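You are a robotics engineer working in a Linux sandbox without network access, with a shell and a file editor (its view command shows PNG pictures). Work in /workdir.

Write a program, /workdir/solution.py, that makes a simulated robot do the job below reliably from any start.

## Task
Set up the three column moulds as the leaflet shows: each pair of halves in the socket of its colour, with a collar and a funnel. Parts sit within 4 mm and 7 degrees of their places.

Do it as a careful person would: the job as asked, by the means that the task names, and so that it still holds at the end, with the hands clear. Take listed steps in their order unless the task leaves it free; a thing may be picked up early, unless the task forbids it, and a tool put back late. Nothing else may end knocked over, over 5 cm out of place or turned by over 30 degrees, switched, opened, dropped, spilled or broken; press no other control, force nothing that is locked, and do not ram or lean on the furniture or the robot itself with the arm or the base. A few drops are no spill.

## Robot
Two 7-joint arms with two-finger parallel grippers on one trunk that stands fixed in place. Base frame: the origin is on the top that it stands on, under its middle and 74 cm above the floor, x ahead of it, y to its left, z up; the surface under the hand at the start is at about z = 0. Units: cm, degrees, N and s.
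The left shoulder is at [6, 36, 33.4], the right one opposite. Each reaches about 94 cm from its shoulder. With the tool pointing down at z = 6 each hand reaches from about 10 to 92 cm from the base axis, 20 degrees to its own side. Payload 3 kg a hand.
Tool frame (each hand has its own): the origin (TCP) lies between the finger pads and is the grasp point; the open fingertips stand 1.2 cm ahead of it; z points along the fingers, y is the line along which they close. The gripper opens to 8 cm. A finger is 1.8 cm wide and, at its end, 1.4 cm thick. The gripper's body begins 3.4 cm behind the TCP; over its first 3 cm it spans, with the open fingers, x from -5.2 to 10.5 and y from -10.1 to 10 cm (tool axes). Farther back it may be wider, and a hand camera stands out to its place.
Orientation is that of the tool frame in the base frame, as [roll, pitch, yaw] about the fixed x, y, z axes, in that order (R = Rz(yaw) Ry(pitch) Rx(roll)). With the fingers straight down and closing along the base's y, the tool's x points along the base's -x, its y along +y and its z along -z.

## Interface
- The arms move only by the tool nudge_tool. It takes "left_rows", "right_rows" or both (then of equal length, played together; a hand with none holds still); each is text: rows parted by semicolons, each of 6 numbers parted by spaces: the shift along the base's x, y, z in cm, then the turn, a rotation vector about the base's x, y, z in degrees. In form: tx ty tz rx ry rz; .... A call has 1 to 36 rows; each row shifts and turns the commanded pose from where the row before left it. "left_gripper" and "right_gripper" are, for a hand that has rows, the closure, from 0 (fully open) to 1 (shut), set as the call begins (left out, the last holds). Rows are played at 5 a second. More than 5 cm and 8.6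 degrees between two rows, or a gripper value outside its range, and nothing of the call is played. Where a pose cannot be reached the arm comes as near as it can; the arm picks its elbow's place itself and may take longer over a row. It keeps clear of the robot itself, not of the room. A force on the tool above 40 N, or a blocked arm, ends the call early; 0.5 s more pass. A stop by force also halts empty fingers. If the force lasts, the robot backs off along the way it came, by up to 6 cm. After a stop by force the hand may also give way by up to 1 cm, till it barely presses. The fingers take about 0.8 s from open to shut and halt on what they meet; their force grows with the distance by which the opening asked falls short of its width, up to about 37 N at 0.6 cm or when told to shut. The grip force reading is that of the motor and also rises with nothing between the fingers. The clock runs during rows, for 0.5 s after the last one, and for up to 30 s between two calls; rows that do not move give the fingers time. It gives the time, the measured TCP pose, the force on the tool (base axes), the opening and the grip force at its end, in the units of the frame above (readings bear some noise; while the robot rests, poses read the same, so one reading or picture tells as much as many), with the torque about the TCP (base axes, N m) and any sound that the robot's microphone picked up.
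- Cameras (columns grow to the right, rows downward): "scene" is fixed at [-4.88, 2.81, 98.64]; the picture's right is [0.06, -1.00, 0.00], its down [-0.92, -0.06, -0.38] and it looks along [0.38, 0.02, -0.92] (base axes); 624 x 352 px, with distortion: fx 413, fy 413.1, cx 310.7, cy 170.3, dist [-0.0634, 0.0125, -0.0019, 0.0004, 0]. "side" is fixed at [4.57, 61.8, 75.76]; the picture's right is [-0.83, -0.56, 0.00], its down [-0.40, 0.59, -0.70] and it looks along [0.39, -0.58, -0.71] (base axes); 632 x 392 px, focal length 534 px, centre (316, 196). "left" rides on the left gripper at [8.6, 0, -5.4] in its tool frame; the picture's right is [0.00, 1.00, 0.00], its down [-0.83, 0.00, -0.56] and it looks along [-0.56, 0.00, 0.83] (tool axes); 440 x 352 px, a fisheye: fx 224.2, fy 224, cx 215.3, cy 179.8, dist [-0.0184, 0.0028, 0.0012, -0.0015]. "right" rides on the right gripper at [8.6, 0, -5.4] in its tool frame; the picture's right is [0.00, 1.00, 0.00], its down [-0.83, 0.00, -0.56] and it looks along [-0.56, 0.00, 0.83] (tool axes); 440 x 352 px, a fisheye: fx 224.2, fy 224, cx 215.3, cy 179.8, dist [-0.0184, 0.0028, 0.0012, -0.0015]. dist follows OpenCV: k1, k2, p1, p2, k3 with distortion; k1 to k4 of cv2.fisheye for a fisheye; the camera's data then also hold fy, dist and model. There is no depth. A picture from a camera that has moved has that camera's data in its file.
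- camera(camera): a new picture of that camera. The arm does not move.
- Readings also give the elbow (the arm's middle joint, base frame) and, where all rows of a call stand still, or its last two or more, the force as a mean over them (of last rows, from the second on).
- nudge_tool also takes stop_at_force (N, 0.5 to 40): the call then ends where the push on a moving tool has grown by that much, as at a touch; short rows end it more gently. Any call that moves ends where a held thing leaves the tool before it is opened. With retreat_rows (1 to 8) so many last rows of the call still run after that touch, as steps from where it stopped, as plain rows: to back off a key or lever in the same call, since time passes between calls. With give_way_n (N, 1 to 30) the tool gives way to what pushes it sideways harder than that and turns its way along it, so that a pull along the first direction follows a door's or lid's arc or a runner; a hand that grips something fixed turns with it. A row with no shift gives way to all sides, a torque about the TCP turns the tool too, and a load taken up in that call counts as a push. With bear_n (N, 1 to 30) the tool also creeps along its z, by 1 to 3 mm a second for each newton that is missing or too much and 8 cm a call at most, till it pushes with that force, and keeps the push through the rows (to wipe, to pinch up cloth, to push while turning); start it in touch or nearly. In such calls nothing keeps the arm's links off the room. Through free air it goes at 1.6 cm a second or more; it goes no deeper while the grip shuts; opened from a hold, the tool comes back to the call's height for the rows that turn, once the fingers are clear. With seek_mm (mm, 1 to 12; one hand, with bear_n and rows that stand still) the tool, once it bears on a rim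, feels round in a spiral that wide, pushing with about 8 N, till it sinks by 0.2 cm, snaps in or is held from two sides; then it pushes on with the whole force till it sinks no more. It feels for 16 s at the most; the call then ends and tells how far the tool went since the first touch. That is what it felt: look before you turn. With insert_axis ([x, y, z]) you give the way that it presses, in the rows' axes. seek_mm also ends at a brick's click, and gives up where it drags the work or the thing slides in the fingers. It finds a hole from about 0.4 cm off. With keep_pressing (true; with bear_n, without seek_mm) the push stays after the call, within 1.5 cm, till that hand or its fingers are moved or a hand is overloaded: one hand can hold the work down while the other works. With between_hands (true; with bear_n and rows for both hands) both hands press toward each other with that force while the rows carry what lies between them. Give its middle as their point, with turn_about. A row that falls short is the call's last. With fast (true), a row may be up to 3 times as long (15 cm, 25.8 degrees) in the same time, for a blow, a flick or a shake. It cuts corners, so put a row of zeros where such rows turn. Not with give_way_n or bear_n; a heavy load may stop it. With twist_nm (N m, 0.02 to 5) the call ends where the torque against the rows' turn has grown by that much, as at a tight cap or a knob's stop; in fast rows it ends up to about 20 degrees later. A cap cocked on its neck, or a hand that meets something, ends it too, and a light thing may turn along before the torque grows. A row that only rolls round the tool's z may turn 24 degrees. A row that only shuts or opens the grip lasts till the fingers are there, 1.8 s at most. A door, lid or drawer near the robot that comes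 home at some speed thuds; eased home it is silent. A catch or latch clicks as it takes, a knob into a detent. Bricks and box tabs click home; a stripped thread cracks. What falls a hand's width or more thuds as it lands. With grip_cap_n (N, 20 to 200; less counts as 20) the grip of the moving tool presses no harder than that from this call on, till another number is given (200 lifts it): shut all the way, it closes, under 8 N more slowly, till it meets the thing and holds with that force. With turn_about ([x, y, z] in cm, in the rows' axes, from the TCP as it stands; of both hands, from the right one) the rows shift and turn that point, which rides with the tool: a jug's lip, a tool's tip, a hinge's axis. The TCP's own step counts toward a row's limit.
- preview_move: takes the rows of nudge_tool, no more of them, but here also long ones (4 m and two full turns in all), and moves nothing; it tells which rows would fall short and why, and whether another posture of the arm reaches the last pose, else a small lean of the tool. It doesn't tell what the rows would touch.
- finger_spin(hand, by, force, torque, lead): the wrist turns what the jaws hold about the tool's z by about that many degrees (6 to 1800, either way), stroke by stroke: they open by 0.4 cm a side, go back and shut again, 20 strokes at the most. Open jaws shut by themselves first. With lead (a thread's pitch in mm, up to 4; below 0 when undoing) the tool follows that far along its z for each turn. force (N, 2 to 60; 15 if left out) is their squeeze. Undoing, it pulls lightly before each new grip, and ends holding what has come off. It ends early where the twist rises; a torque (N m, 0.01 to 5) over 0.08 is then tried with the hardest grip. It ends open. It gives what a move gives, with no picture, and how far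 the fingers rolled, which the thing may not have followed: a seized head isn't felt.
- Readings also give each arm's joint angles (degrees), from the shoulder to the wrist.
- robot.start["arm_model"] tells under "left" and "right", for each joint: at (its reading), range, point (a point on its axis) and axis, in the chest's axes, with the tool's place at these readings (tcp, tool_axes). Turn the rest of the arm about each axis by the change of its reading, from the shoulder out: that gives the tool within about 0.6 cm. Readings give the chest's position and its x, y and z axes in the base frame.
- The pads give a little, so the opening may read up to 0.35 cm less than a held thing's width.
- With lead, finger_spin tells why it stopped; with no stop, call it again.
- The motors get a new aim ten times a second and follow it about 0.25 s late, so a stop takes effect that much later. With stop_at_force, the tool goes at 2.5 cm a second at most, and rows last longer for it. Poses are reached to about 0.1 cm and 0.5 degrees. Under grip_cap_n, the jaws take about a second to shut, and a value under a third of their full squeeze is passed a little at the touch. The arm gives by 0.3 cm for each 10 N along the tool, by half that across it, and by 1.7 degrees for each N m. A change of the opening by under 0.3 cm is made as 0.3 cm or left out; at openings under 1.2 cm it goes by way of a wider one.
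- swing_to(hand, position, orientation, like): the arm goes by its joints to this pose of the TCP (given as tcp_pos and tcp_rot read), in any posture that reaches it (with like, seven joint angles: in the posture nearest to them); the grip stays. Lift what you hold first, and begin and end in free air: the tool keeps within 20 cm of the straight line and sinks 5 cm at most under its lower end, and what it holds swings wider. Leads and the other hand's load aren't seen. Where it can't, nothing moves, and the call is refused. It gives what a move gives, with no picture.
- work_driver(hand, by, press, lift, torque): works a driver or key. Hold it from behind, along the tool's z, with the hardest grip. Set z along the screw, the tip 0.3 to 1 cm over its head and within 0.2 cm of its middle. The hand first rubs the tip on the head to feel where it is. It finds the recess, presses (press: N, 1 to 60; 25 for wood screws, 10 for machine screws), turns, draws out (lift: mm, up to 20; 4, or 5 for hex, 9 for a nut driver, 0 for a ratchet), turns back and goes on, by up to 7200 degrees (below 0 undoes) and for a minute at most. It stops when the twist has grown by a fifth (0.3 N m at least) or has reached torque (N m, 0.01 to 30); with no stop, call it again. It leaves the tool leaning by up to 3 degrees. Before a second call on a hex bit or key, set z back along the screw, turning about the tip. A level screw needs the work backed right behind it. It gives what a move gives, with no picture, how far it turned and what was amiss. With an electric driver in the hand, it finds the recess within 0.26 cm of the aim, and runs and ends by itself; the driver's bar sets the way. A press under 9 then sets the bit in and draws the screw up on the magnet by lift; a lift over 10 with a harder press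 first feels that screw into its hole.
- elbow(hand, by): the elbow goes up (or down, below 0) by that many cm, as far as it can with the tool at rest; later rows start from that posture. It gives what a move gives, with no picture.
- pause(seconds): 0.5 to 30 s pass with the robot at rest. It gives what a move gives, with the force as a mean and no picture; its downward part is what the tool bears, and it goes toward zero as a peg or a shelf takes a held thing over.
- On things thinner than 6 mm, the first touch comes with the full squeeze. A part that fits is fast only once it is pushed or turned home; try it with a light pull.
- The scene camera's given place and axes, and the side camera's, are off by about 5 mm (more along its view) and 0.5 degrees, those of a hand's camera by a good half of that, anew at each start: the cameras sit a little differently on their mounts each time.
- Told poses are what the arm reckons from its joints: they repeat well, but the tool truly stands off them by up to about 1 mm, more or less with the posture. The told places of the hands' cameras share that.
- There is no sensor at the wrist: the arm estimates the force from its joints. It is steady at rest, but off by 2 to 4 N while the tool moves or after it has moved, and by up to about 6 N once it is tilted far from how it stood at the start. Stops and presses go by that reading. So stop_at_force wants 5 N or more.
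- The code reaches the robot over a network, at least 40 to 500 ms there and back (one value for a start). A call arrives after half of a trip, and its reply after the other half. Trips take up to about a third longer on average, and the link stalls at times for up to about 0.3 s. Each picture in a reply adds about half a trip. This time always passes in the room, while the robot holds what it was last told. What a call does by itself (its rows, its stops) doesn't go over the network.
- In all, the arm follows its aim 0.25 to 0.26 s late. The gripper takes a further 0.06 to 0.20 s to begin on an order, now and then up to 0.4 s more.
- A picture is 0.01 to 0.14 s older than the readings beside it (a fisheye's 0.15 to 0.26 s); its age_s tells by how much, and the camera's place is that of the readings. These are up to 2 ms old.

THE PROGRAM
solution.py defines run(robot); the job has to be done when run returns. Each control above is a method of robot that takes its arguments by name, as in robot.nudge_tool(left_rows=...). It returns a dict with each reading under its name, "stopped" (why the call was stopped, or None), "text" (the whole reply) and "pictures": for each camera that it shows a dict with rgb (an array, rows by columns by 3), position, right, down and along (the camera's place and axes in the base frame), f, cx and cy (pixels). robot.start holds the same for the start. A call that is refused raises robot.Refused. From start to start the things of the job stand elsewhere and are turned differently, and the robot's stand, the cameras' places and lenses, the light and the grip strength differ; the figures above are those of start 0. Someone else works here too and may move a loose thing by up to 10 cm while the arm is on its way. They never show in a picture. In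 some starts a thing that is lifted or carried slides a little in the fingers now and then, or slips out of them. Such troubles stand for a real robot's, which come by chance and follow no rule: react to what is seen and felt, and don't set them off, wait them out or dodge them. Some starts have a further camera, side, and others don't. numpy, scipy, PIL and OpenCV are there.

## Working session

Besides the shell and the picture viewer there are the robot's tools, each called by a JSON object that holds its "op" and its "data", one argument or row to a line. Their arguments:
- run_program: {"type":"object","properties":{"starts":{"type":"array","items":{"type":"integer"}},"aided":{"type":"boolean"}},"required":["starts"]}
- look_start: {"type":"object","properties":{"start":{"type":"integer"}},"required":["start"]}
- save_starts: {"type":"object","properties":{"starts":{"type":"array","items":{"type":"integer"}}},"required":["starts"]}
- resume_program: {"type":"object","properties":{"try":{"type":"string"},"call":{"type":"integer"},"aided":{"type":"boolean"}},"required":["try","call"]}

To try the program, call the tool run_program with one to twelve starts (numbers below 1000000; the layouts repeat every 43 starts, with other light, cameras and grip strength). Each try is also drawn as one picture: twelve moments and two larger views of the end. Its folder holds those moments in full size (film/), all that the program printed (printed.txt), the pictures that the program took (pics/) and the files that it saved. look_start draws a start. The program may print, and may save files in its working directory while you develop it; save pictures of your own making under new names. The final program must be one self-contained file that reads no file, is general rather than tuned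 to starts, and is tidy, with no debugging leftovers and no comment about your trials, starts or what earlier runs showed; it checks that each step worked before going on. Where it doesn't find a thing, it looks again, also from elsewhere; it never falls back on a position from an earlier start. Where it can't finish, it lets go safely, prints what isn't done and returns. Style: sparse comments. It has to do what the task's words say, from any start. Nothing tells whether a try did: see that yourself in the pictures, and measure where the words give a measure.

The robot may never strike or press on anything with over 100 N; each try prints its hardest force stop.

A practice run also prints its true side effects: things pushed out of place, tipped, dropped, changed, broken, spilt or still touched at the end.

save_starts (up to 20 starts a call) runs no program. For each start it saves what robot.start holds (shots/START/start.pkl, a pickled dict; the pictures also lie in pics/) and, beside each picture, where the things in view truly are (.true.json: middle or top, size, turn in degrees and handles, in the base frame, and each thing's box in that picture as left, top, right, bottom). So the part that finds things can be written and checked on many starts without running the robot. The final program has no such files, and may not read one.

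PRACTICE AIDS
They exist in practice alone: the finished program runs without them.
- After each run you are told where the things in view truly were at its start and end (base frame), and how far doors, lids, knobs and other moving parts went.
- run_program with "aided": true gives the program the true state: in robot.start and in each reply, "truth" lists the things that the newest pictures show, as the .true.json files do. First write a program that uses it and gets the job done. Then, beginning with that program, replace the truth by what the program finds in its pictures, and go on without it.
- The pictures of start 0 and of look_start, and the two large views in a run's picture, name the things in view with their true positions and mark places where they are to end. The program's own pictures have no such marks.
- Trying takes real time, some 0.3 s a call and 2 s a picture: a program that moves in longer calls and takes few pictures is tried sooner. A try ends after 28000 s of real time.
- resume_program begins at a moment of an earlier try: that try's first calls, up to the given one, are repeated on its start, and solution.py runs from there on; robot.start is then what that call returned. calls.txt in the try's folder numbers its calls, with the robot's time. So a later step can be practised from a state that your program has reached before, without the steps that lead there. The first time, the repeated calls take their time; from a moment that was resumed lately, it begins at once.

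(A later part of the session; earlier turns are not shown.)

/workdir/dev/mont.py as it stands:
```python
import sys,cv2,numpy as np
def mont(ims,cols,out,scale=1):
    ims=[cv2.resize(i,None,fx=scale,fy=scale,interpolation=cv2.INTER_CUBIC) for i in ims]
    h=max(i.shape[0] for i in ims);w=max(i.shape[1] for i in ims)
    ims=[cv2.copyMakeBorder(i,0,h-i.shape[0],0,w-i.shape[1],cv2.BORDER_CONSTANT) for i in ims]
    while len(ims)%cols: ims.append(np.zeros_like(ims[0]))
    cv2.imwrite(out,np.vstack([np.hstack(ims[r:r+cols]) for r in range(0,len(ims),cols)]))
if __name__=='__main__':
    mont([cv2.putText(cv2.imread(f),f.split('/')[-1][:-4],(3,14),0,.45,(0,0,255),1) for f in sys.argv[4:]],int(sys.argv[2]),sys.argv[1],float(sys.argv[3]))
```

```bash
cd /workdir; ls; ls src dev runs tmp | head -100; cat src/a_head.py
```

```text
dev
pics
runs
shots
solution.py
src
start0
tmp
dev:
base.py
e1.py
e2.py
kin0.py
kin1.py
meas.py
meas2.py
meas3.py
mont.py
ov.py
ov2.py

runs:
002_start1
005_start0
006_start0

src:
a_head.py
b_arm.py

tmp:
a.png
b.png
k.py
ov0.png
ov1.png
ov2.png
ov3.png
standfit.pkl
standfit2.pkl
t1.py
"""Sets up three column moulds: the pairs of halves in their sockets, then the collars, then the funnels.

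Lengths are in cm, angles in degrees, poses are 4 x 4 matrices in the base frame.
"""
import heapq
import itertools
from collections import namedtuple

import cv2
import numpy as np
from scipy.spatial.transform import Rotation

HANDS = ("left", "right")
COLOURS = ("green", "yellow", "purple")


class Setback(Exception):
    """A step did not work out; it is worth looking again and retrying."""


class GiveUp(Exception):
    """The job cannot be finished."""


# ---------------------------------------------------------------- geometry

def pose(shift=(0, 0, 0), turn=(0, 0, 0)):
    shift, turn = np.broadcast_arrays(np.asarray(shift, float), np.asarray(turn, float))
    T = np.zeros(shift.shape[:-1] + (4, 4))
    R = Rotation.from_rotvec(np.radians(turn).reshape(-1, 3)).as_matrix()
    T[..., :3, :3], T[..., :3, 3], T[..., 3, 3] = R.reshape(shift.shape + (3,)), shift, 1
    return T


def spin(axis, angle):
    return pose(turn=np.multiply.outer(angle, np.eye(3)["xyz".index(axis)]))


def raised(T, height):
    return pose((0, 0, height)) @ T


def apply(T, points):
    return points @ np.swapaxes(T[..., :3, :3], -1, -2) + T[..., None, :3, 3]


def unit(v):
    return v / (np.linalg.norm(v, axis=-1, keepdims=True) + 1e-12)


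def difference(A, B):
    """The shift and the turn (base axes) that take A to B."""
    R = B[..., :3, :3] @ np.swapaxes(A[..., :3, :3], -1, -2)
    turn = Rotation.from_matrix(R.reshape(-1, 3, 3)).as_rotvec(degrees=True).reshape(R.shape[:-1])
    return B[..., :3, 3] - A[..., :3, 3], turn


def apart(A, B):
    shift, turn = difference(A, B)
    return np.linalg.norm(shift, axis=-1), np.linalg.norm(turn, axis=-1)


def displaced(T, shift, turn=(0, 0, 0)):
    """T shifted, and turned about its own origin, in base axes."""
    out = pose(turn=turn) @ T
    out[..., :3, 3] = T[..., :3, 3]
    return pose(shift) @ out


def line(A, B, step=3.0):
    shift, turn = difference(A, B)
    count = int(max(np.linalg.norm(shift), np.linalg.norm(turn) / 3) / step) + 1
    t = np.arange(1, count + 1)[:, None] / count
    return list(displaced(A, t * shift, t * turn))


def lean_of(T):
    """Angle between the z axis of T and the vertical."""
    return np.degrees(np.arccos(np.clip(abs(T[..., 2, 2]), 0, 1)))


def box(x, y, z, frame=np.eye(4)):
    """A box from its ranges, as (pose, half sizes)."""
    ranges = np.array([r if isinstance(r, tuple) else (-r, r) for r in (x, y, z)], float)
    return frame @ pose(ranges.mean(1)), np.ptp(ranges, axis=1) / 2


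def placed(T, boxes):
    return [(T @ frame, half) for frame, half in boxes]


def stacked(boxes):
    return np.array([b[0] for b in boxes]), np.array([b[1] for b in boxes])


def box_gap(first, second):
    """Least separation between two sets of boxes; below zero where they overlap."""
    if not first or not second:
        return np.inf
    (A, a), (B, b) = stacked(first), stacked(second)
    local = np.abs(np.einsum("jkl,ijk->ijl", B[:, :3, :3], A[:, None, :3, 3] - B[:, :3, 3]))
    rough = (local - b).max(2) - np.linalg.norm(a, axis=1)[:, None]
    i, j = np.nonzero(rough < 4)
    if not len(i):
        return rough.min()
    Ra, Rb = np.swapaxes(A[i, :3, :3], 1, 2), np.swapaxes(B[j, :3, :3], 1, 2)
    axes = np.concatenate([Ra, Rb, unit(np.cross(Ra[:, :, None], Rb[:, None]).reshape(-1, 9, 3))], 1)
    span = np.abs(np.einsum("nak,nk->na", axes, A[i, :3, 3] - B[j, :3, 3]))
    for R, half in ((Ra, a[i]), (Rb, b[j])):
        span -= (np.abs(axes @ np.swapaxes(R, 1, 2)) * half[:, None]).sum(2)
    span[np.linalg.norm(axes, axis=2) < 0.9] = -np.inf
    return span.max(1).min()


def point_gap(points, boxes):
    """Distance from each point to the nearest of the boxes."""
    out = np.full(points.shape[:-1], np.inf)
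    for frame, half in boxes:
        d = np.abs((points - frame[:3, 3]) @ frame[:3, :3]) - half
        out = np.minimum(out, np.linalg.norm(np.maximum(d, 0), axis=-1))
    return out


def height_range(boxes):
    frames, half = stacked(boxes)
    reach = (np.abs(frames[:, 2, :3]) * half).sum(1)
    return (frames[:, 2, 3] - reach).min(), (frames[:, 2, 3] + reach).max()
```

```bash
cd /workdir; cat src/b_arm.py; cat dev/base.py; cat dev/meas.py
```

```text
# ---------------------------------------------------------------- the arms

DOWN = spin("y", 180)
JOINT_LOW = np.array([-164, -99, -164, 6, -164, -33, -209.0])
JOINT_HIGH = np.array([164, 99, 164, 174, 164, 179, 119.0])
JOINT_SIGN = np.array([1, 1, 1, -1, 1, -1, 1.0])
JOINT_ZERO = np.array([0, 0, 0, 0, 0, 180, 0.0])
JOINT_WEIGHT = np.array([1, 1, 0.8, 0.8, 0.5, 0.5, 0.3])
LINKS = ((0, 33.4, 0), (0, 0, -90), (0, 31.6, 90), (8.25, 0, 90), (-8.25, 38.4, -90), (0, 0, 90), (8.8, 20.7, 90))
# The left arm is the mirror image of the right one.
ROOT = {"right": pose((6, -36, 0)), "left": pose((6, 36, 0)) @ np.diag([1, -1, 1, 1.0])}
FLANGE = {"right": np.diag([-1, -1, 1, 1.0]), "left": np.diag([-1, 1, 1, 1.0])}
PARK = np.array([25, -25, -112, 128, -24, 62, 0.0])
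MAST = [box((-10, 5.2), 5.2, (0, 8)), box((-10, 7.3), 3.2, (8, 13)), box((-12, 2), 3.2, (13, 110))]

# Capsules round the links: (link, one end, other end, radius).
CAPSULES = (
    (0, (0, 0, -30), (0, 0, -22), 7), (0, (0, 0, -18), (0, -2, -8), 5.7), (0, (0, -7.5, 0), (0, 7.5, 0), 5.8),
    (0, (0, -3, -9), (0, -6, -3), 5.7), (1, (0, -3, 6), (0, -9, 3), 5.7), (1, (0, -10, 2), (0, -21, 0), 5.7),
    (2, (0, 0, -9), (5, 4, -3), 5.7), (2, (8.25, -6, 0), (8.25, 6, 0), 5.8), (3, (-4, 4, 4), (-8.25, 10, 0), 5.7),
    (4, (0, 0, -27), (0, 1, -20), 5.7), (4, (0, 6, -18), (0, 9.5, -5), 3.6), (4, (0, 0, 0), (0, 8, 0), 5.2),
    (5, (4, 0, 0), (8.8, -2, 0), 4.7), (5, (8.8, 1, 0), (8.8, 4.5, 0), 4.7), (6, (0, 0, -15), (0, 0, -12), 4.5),
    (6, (0, -7.2, -6.4), (0, 7.2, -6.4), 3.4), (6, (0, -7.2, -9.5), (0, 7.2, -9.5), 3.4),
    (6, (5, 0, -9), (9.3, 0, -6.4), 2.9), (6, (0, -3.5, -0.6), (0, 3.5, -0.6), 1.9))
BALL_LINK, BALL_AT, BALL_RADIUS = map(np.array, zip(*[
    (index, np.r_[p, 1], radius) for index, a, b, radius in CAPSULES
    for p in np.linspace(a, b, int(1.3 * np.linalg.norm(np.subtract(a, b)) / radius) + 2)]))
FOREARM = (BALL_LINK == 4) & (BALL_AT[:, 2] < -15)
MAY_MEET = (np.outer(BALL_LINK == 0, BALL_LINK >= 4) | np.outer(BALL_LINK <= 2, BALL_LINK >= 5)
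            | np.outer(FOREARM, BALL_LINK == 6))
LIMB = (BALL_LINK > 0) & (BALL_LINK < 6)
HAND_BODY = [box(3.2, 10.2, (-13, -3.4)), box((3, 8), 1.5, (-12, -6.6)),
             box(2.2, 2.3, (-2.6, 0), pose((8.6, 0, -5.4), (0, -34, 0)))]


def finger_boxes(opening):
    sides = spin("z", np.array([0, 180]))
    return [box(width, (opening / 2, opening / 2 + thick), z, side) for side in sides
            for width, thick, z in ((0.9, 1.4, (-0.6, 1.2)), (1.05, 2.1, (-2, -0.6)), (1.05, 2.7, (-3.4, -2)))]


def link(index, angle):
    a, d, twist = LINKS[index]
    ct, st, c, s = np.cos(np.radians(twist)), np.sin(np.radians(twist)), np.cos(angle), np.sin(angle)
    T = np.zeros(np.shape(angle) + (4, 4))
    T[..., 0, 0], T[..., 0, 1], T[..., 0, 3] = c, -s, a
    T[..., 1, 0], T[..., 1, 1], T[..., 1, 2], T[..., 1, 3] = s * ct, c * ct, -st, -d * st
    T[..., 2, 0], T[..., 2, 1], T[..., 2, 2], T[..., 2, 3] = s * st, c * st, ct, d * ct
    T[..., 3, 3] = 1
    return T


def link_frames(hand, q):
    """The frames of the seven links; the last is the tool's."""
    angles = np.radians(q * JOINT_SIGN + JOINT_ZERO)
    frames = list(itertools.accumulate((link(i, angles[..., i]) for i in range(7)), np.matmul, initial=ROOT[hand]))
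    return np.stack(frames[1:7] + [frames[7] @ FLANGE[hand]], -3)


def tool_at(hand, q):
    return link_frames(hand, q)[..., 6, :, :]


def balls(hand, q):
    return np.einsum("...nij,nj->...ni", link_frames(hand, q)[..., BALL_LINK, :3, :], BALL_AT)


def ball_gaps(A, B):
    square = (A * A).sum(-1)[..., None] + (B * B).sum(-1)[..., None, :] - 2 * A @ np.swapaxes(B, -1, -2)
    return np.sqrt(np.abs(square)) - BALL_RADIUS[:, None] - BALL_RADIUS


def joint_margin(q):
    stretched = q[..., 3] - 32
    return np.minimum(np.minimum(q - JOINT_LOW, JOINT_HIGH - q).min(-1), stretched)


def postures(hand, T):
    """Postures that put the tool at T, solved in closed form for a range of angles of the last joint."""
    q7 = np.arange(JOINT_LOW[6] + 2, JOINT_HIGH[6], 2.0)
    wrist = np.linalg.inv(ROOT[hand]) @ T @ FLANGE[hand] @ np.linalg.inv(link(6, np.radians(q7)))
    shoulder = np.einsum("nji,nj->ni", wrist[:, :3, :3], (0, 0, LINKS[0][1]) - wrist[:, :3, 3])
    offset, upper, fore = LINKS[3][0], LINKS[2][1], LINKS[4][1]
    a, b = np.hypot(upper, offset), np.hypot(fore, offset)
    found = []
    with np.errstate(invalid="ignore"):
        t4 = (np.arccos((a * a + b * b - (shoulder ** 2).sum(1)) / (2 * a * b))
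              - np.pi - np.arctan2(offset, upper) - np.arctan2(offset, fore))
        across, along = (np.einsum("nji,j->ni", link(3, t4)[:, :3, :3], (-offset, 0, -upper))[:, :2] + (offset, -fore)).T
        for branch in (1, -1):
            t6 = np.arctan2(*shoulder.T[:2]) + branch * np.arccos(along / np.hypot(*shoulder.T[:2]))
            s = np.einsum("nij,nj->ni", link(5, t6)[:, :3, :3], shoulder) * np.sign(across)[:, None]
            t5 = np.arctan2(-s[:, 1], s[:, 0])
            R = wrist[:, :3, :3] @ np.swapaxes((link(3, t4) @ link(4, t5) @ link(5, t6))[:, :3, :3], 1, 2)
            for k in (1, -1):
                t = np.c_[np.arctan2(k * R[:, 1, 2], k * R[:, 0, 2]), k * np.arccos(R[:, 2, 2]),
                          np.arctan2(k * R[:, 2, 1], -k * R[:, 2, 0]), t4, t5, t6]
                found.append(np.c_[((np.degrees(t) - JOINT_ZERO[:6]) * JOINT_SIGN[:6] + 180) % 360 - 180, q7])
        q = np.vstack(found)
        return q[joint_margin(q) > 0]


def follow(hand, q, T):
    """Brings the postures q to the nearby pose T with the least joint motion."""
    mirror = np.linalg.det(ROOT[hand])
    for _ in range(3):
        frames = link_frames(hand, q)
        axes = frames[:, :, :3, 2] * JOINT_SIGN[:, None] * mirror
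        arms = frames[:, 6:, :3, 3] - frames[:, :, :3, 3]
        Jt = np.concatenate([np.cross(axes, arms), 30 * axes], 2)
        shift, turn = difference(frames[:, 6], T)
        error = np.c_[shift, 30 * np.radians(turn)][..., None]
        q = q + np.degrees(Jt @ np.linalg.solve(np.swapaxes(Jt, 1, 2) @ Jt + 0.3 * np.eye(6), error))[..., 0]
    return q, apart(tool_at(hand, q), T)[0] < 0.1


def travel(q0, q1):
    return np.linalg.norm((q1 - q0) * JOINT_WEIGHT, axis=-1)


class Space:
    """What one arm has to keep clear of: itself, the other arm, the tall things, and all that lies below floor."""

    def __init__(self, hand, other_joints, tall, floor):
        self.hand, self.tall, self.floor = hand, tall, floor
        self.other = balls(HANDS[hand == "left"], other_joints)

    def robot_gap(self, B):
        own = ball_gaps(B, B)[:, MAY_MEET].min(1)
        mast = (point_gap(B, MAST) - BALL_RADIUS).min(1) + 1
        return np.min([own, mast, ball_gaps(B, self.other).min((1, 2))], 0)

    def room_gap(self, points, radii):
        return (np.minimum(point_gap(points, self.tall), points[..., 2] - self.floor) - radii).min(1)

    def strain(self, q):
        """How awkward the postures are while the hand works low; infinite where they are ruled out."""
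        B = balls(self.hand, q)
        margin, robot, room = joint_margin(q), self.robot_gap(B), self.room_gap(B[:, LIMB], BALL_RADIUS[LIMB])
        cost = (np.maximum(12 - margin, 0) ** 2 / 15 + np.maximum(6 - robot, 0) ** 2 / 2
                + np.maximum(6 - room, 0) ** 2 / 3 + (abs(q[:, 2]) + abs(q[:, 4])) / 90)
        return np.where((margin > 1.5) & (robot > 1.2) & (room > 1), cost, np.inf)

    def entry(self, path, near):
        """(cost, posture at path[0]) for running along the path, coming from the posture near."""
        q = postures(self.hand, path[-1])
        if not len(q):
            return np.inf, None
        cost = self.strain(q)
        order = np.argsort(cost + travel(near, q) / 100)
        order = order[np.isfinite(cost[order])]
        order = np.r_[order[:10], order[10::max(len(order) // 20, 1)]]
        q, cost = q[order], cost[order]
        for T in [T for a, b in itertools.pairwise(path[::-1]) for T in line(a, b)]:
            if len(q):
                q, reached = follow(self.hand, q, T)
                cost = np.maximum(cost, np.where(reached, self.strain(q), np.inf))
                q, cost = q[np.isfinite(cost)], cost[np.isfinite(cost)]
        if not len(q):
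            return np.inf, None
        cost = cost + travel(near, q) / 100
        return cost.min(), q[cost.argmin()]

    def gaps(self, q, load):
        B, T = balls(self.hand, q), tool_at(self.hand, q)
        robot, room = self.robot_gap(B), self.room_gap(B[:, BALL_LINK > 0], BALL_RADIUS[BALL_LINK > 0])
        if len(load):
            points = apply(T, load)
            room = np.minimum(room, self.room_gap(points, 0))
            for body, radii in ((B[:, BALL_LINK < 5], BALL_RADIUS[BALL_LINK < 5]), (self.other[None], BALL_RADIUS)):
                spacing = np.linalg.norm(points[:, :, None] - body[:, None], axis=-1) - radii
                robot = np.minimum(robot, spacing.min((1, 2)))
            robot = np.minimum(robot, point_gap(points, MAST).min(1))
        return np.c_[robot, room, joint_margin(q), (T[:, 2, 2] < -0.3) * 9.0]

    def route(self, start, goal, load, rng):
        """Postures to pass, in straight joint moves, from start to goal; load: carried points in tool axes."""
        wanted = np.array([4, 2.5, 2, 1.0])
        ends = np.array([start, goal])
        end_gaps = np.minimum(self.gaps(ends, load) - 0.3, wanted)

        def allowed(q):
            eased = end_gaps[:, None] + (travel(ends[:, None], q)[..., None] - 4).clip(0) / 8
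            return (self.gaps(q, load) >= np.minimum(eased.min(0), wanted)).all(1)

        def free(a, b):
            q = np.linspace(a, b, int(travel(a, b) / 2) + 2)
            return allowed(q[::5]).all() and allowed(q).all()

        if free(start, goal):
            return [goal]
        lifted = []
        for q, away in itertools.product(ends, ((0, 0, 3), (2, 0, 2), (-1, 0, 3))):
            T = tool_at(self.hand, q)
            for step in range(1, 7):
                q = follow(self.hand, q[None], displaced(T, np.multiply(away, step)))[0][0]
                lifted.append(q)
        between = start + rng.random((600, 1)) * (goal - start)
        vias = np.vstack([lifted, between + rng.normal(size=(600, 7)) * rng.uniform(5, 45, (600, 1))])
        vias = vias[allowed(vias)]
        from_start, to_goal = [], []
        for via in vias[np.argsort(travel(start, vias) + travel(goal, vias))][:150]:
            out, back = free(start, via), free(via, goal)
            if out and back:
                return [via, goal]
            for a, b in [(via, b) for b in to_goal[-6:] if out] + [(a, via) for a in from_start[-6:] if back]:
                if free(a, b):
                    return [a, b, goal]
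            from_start += [via] * bool(out)
            to_goal += [via] * bool(back)
        return None

import numpy as np, time, pickle, cv2
from scipy.spatial.transform import Rotation as Rot
def Rz(a): return Rot.from_euler('z',a,degrees=True).as_matrix()
def Ry(a): return Rot.from_euler('y',a,degrees=True).as_matrix()
def Rx(a): return Rot.from_euler('x',a,degrees=True).as_matrix()
DOWN=np.diag([-1.,1,-1])
class H:
    def __init__(s,robot):
        s.r=robot; s.last=robot.start; s.shots=[]
    def pose(s,h):
        return np.array(s.last[h+'_tcp_pos']),Rot.from_euler('xyz',s.last[h+'_tcp_rot'],degrees=True).as_matrix()
    def rows(s,h,p,R,step=3.0,ang=8.0):
        p0,R0=s.pose(h)
        d=np.array(p)-p0; rv=Rot.from_matrix(R@R0.T).as_rotvec(degrees=True) if R is not None else np.zeros(3)
        n=int(max(1,np.ceil(np.linalg.norm(d)/step),np.ceil(np.linalg.norm(rv)/ang)))
        return ';'.join([' '.join('%.4f'%v for v in np.r_[d,rv]/n)]*n)
    def go(s,h,p,R=None,step=3.0,g=None,**k):
        a={h+'_rows':s.rows(h,p,R,step)}
        if g is not None:a[h+'_gripper']=g
        t=time.time()
        s.last=s.r.nudge_tool(**a,**k)
        L=s.last
        print(h,'go',np.round(p,2),'->',L[h+'_tcp_pos'],L[h+'_tcp_rot'],'F',L[h+'_ft_force'],'gap',L[h+'_finger_gap'],L[h+'_grasp_force'],'q',L[h+'_joint angles'],L['stopped'],list(L['pictures']),'t',L['time_s'])
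        return L
    def shot(s,c):
        r=s.r.camera(camera=c)
        s.shots.append((c,dict(r['pictures'][c]),{k:v for k,v in s.last.items() if k!='pictures'},r.get('truth')))
        return r
    def save(s):
        pickle.dump(s.shots,open('shots.pkl','wb'))
import pickle,numpy as np,cv2,sys
from scipy.spatial.transform import Rotation as Rot
from scipy.optimize import least_squares
from scipy.ndimage import map_coordinates
from mont import mont
def proj(pic,P,c=np.zeros(6)):
    R0=np.array([pic['right'],pic['down'],pic['along']]);p=np.array(pic['position'])+R0.T@c[:3]
    X=(P-p)@(Rot.from_rotvec(c[3:],degrees=True).as_matrix()@R0).T
    r=np.hypot(X[:,0],X[:,1]);th=np.arctan2(r,X[:,2]);k=pic['dist']
    d=th*(1+k[0]*th**2+k[1]*th**4+k[2]*th**6+k[3]*th**8)/r
    return np.c_[pic['f']*X[:,0]*d+pic['cx'],pic['fy']*X[:,1]*d+pic['cy']]
def rect(cx,cy,w,h,z): return [(cx-w/2,cy-h/2,z),(cx+w/2,cy-h/2,z),(cx+w/2,cy+h/2,z),(cx-w/2,cy+h/2,z)]
def loop(p,n=6,m=.15):
    p=np.array(p,float);q=np.roll(p,-1,0);t=np.linspace(m,1-m,n)[None,:,None]
    P=(p[:,None]*(1-t)+q[:,None]*t).reshape(-1,3);T=np.repeat(q-p,n,0);return P,T/np.linalg.norm(T,axis=1)[:,None]
def cat(L): return np.vstack([l[0] for l in L]),np.vstack([l[1] for l in L])
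def place(PT,x,y,yaw,z=0):
    R=Rot.from_euler('z',yaw,degrees=True).as_matrix();return PT[0]@R.T+[x,y,z],PT[1]@R.T
def fit(pics,model,p0,free,prior={},radii=(6,4,3,2,1.5,1.5),out=None,scale=2):
    p=dict(p0)
    for r in radii:
        obs=[]
        for k,pic in enumerate(pics):
            c=np.array([p['c%d'%i] for i in range(6)]);P,T=model(p,k);u=proj(pic,P,c);t=proj(pic,P+.01*T,c)-u;t/=np.linalg.norm(t,axis=1)[:,None];n=np.c_[-t[:,1],t[:,0]]
            s=np.arange(-r-1,r+1.01,.25);im=(pic['rgb']/255.)
            prof=sum(np.stack([map_coordinates(im[:,:,ch],[(u[:,1]+a*t[:,1])[:,None]+s*n[:,1:],(u[:,0]+a*t[:,0])[:,None]+s*n[:,:1]],order=3) for ch in range(3)],-1) for a in(-1,0,1))/3
            g=np.linalg.norm(prof[:,4:]-prof[:,:-4],axis=2);s2=s[2:-2];i=np.clip(g.argmax(1),1,len(s2)-2);a=np.arange(len(i))
            off=s2[i]+.25*np.clip(.5*(g[a,i-1]-g[a,i+1])/(g[a,i-1]-2*g[a,i]+g[a,i+1]-1e-9),-1,1)
            ok=(g.max(1)>.04)&(u[:,0]>5)&(u[:,0]<435)&(u[:,1]>5)&(u[:,1]<235)&(np.abs(off)<r)&(np.hypot(u[:,0]-215,u[:,1]-180)<215)
            obs.append((u+off[:,None]*n,n,ok))
        def res(x):
            q=dict(p);q.update(zip(free,x));c=np.array([q['c%d'%i] for i in range(6)])
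            return np.concatenate([((proj(pic,model(q,k)[0],c)-o[0])*o[1]).sum(1)[o[2]] for k,(pic,o) in enumerate(zip(pics,obs))]+[[(q[k]-p0[k])/s*.3 for k,s in prior.items()]])
        S=least_squares(res,[p[k] for k in free],loss='cauchy',f_scale=max(.3,r/5));p.update(zip(free,S.x))
    print({k:round(float(p[k]),3) for k in free},'med',np.median(np.abs(S.fun)).round(3),len(S.fun))
    if out:
        ims=[]
        for k,pic in enumerate(pics):
            im=cv2.resize(pic['rgb'][:,:,::-1],None,fx=scale,fy=scale,interpolation=cv2.INTER_CUBIC)
            for u in proj(pic,model(p,k)[0],np.array([p['c%d'%i] for i in range(6)])): cv2.circle(im,tuple(np.round((u+.5)*scale-.5).astype(int)),1,(255,0,0),-1)
            ims.append(im)
        mont(ims,2,out)
    return p
if __name__=='__main__':
    S=pickle.load(open('runs/005_start0/shots.pkl','rb'))
    for i,s in enumerate(S): print(i,s[0],s[1]['position'],s[2][s[0]+'_tcp_pos'] if s[0]!='scene' else '')
    def stand(p,k):
        L=[loop(rect(0,0,p['L'],p['W'],3.4),14,.04)]
        for i in(-1,0,1):
            L+=[loop(rect(i*p['pitch'],0,p['sw'],p['sh'],3.4))]+[loop(rect(i*p['pitch'],s*p['off'],p['bw'],p['bh'],3.4),4,.25) for s in(-1,1)]
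        return place(cat(L),p['x'],p['y'],p['yaw'])
    p0=dict(L=26,W=10,pitch=8,sw=4.9,sh=4.1,off=3.5,bw=4.6,bh=1,x=25.8,y=4,yaw=180,**{'c%d'%i:0 for i in range(6)})
    pics=[S[i][1] for i in(6,7,8,9)]
    pr={**{'c%d'%i:.3 for i in range(6)}}
    p=fit(pics,stand,p0,['x','y','yaw']+['c%d'%i for i in range(6)],pr,radii=(9,7,5,4))
    p=fit(pics,stand,p,list(p0),pr,out='tmp/a.png')
    pickle.dump(p,open('tmp/standfit.pkl','wb'))
```

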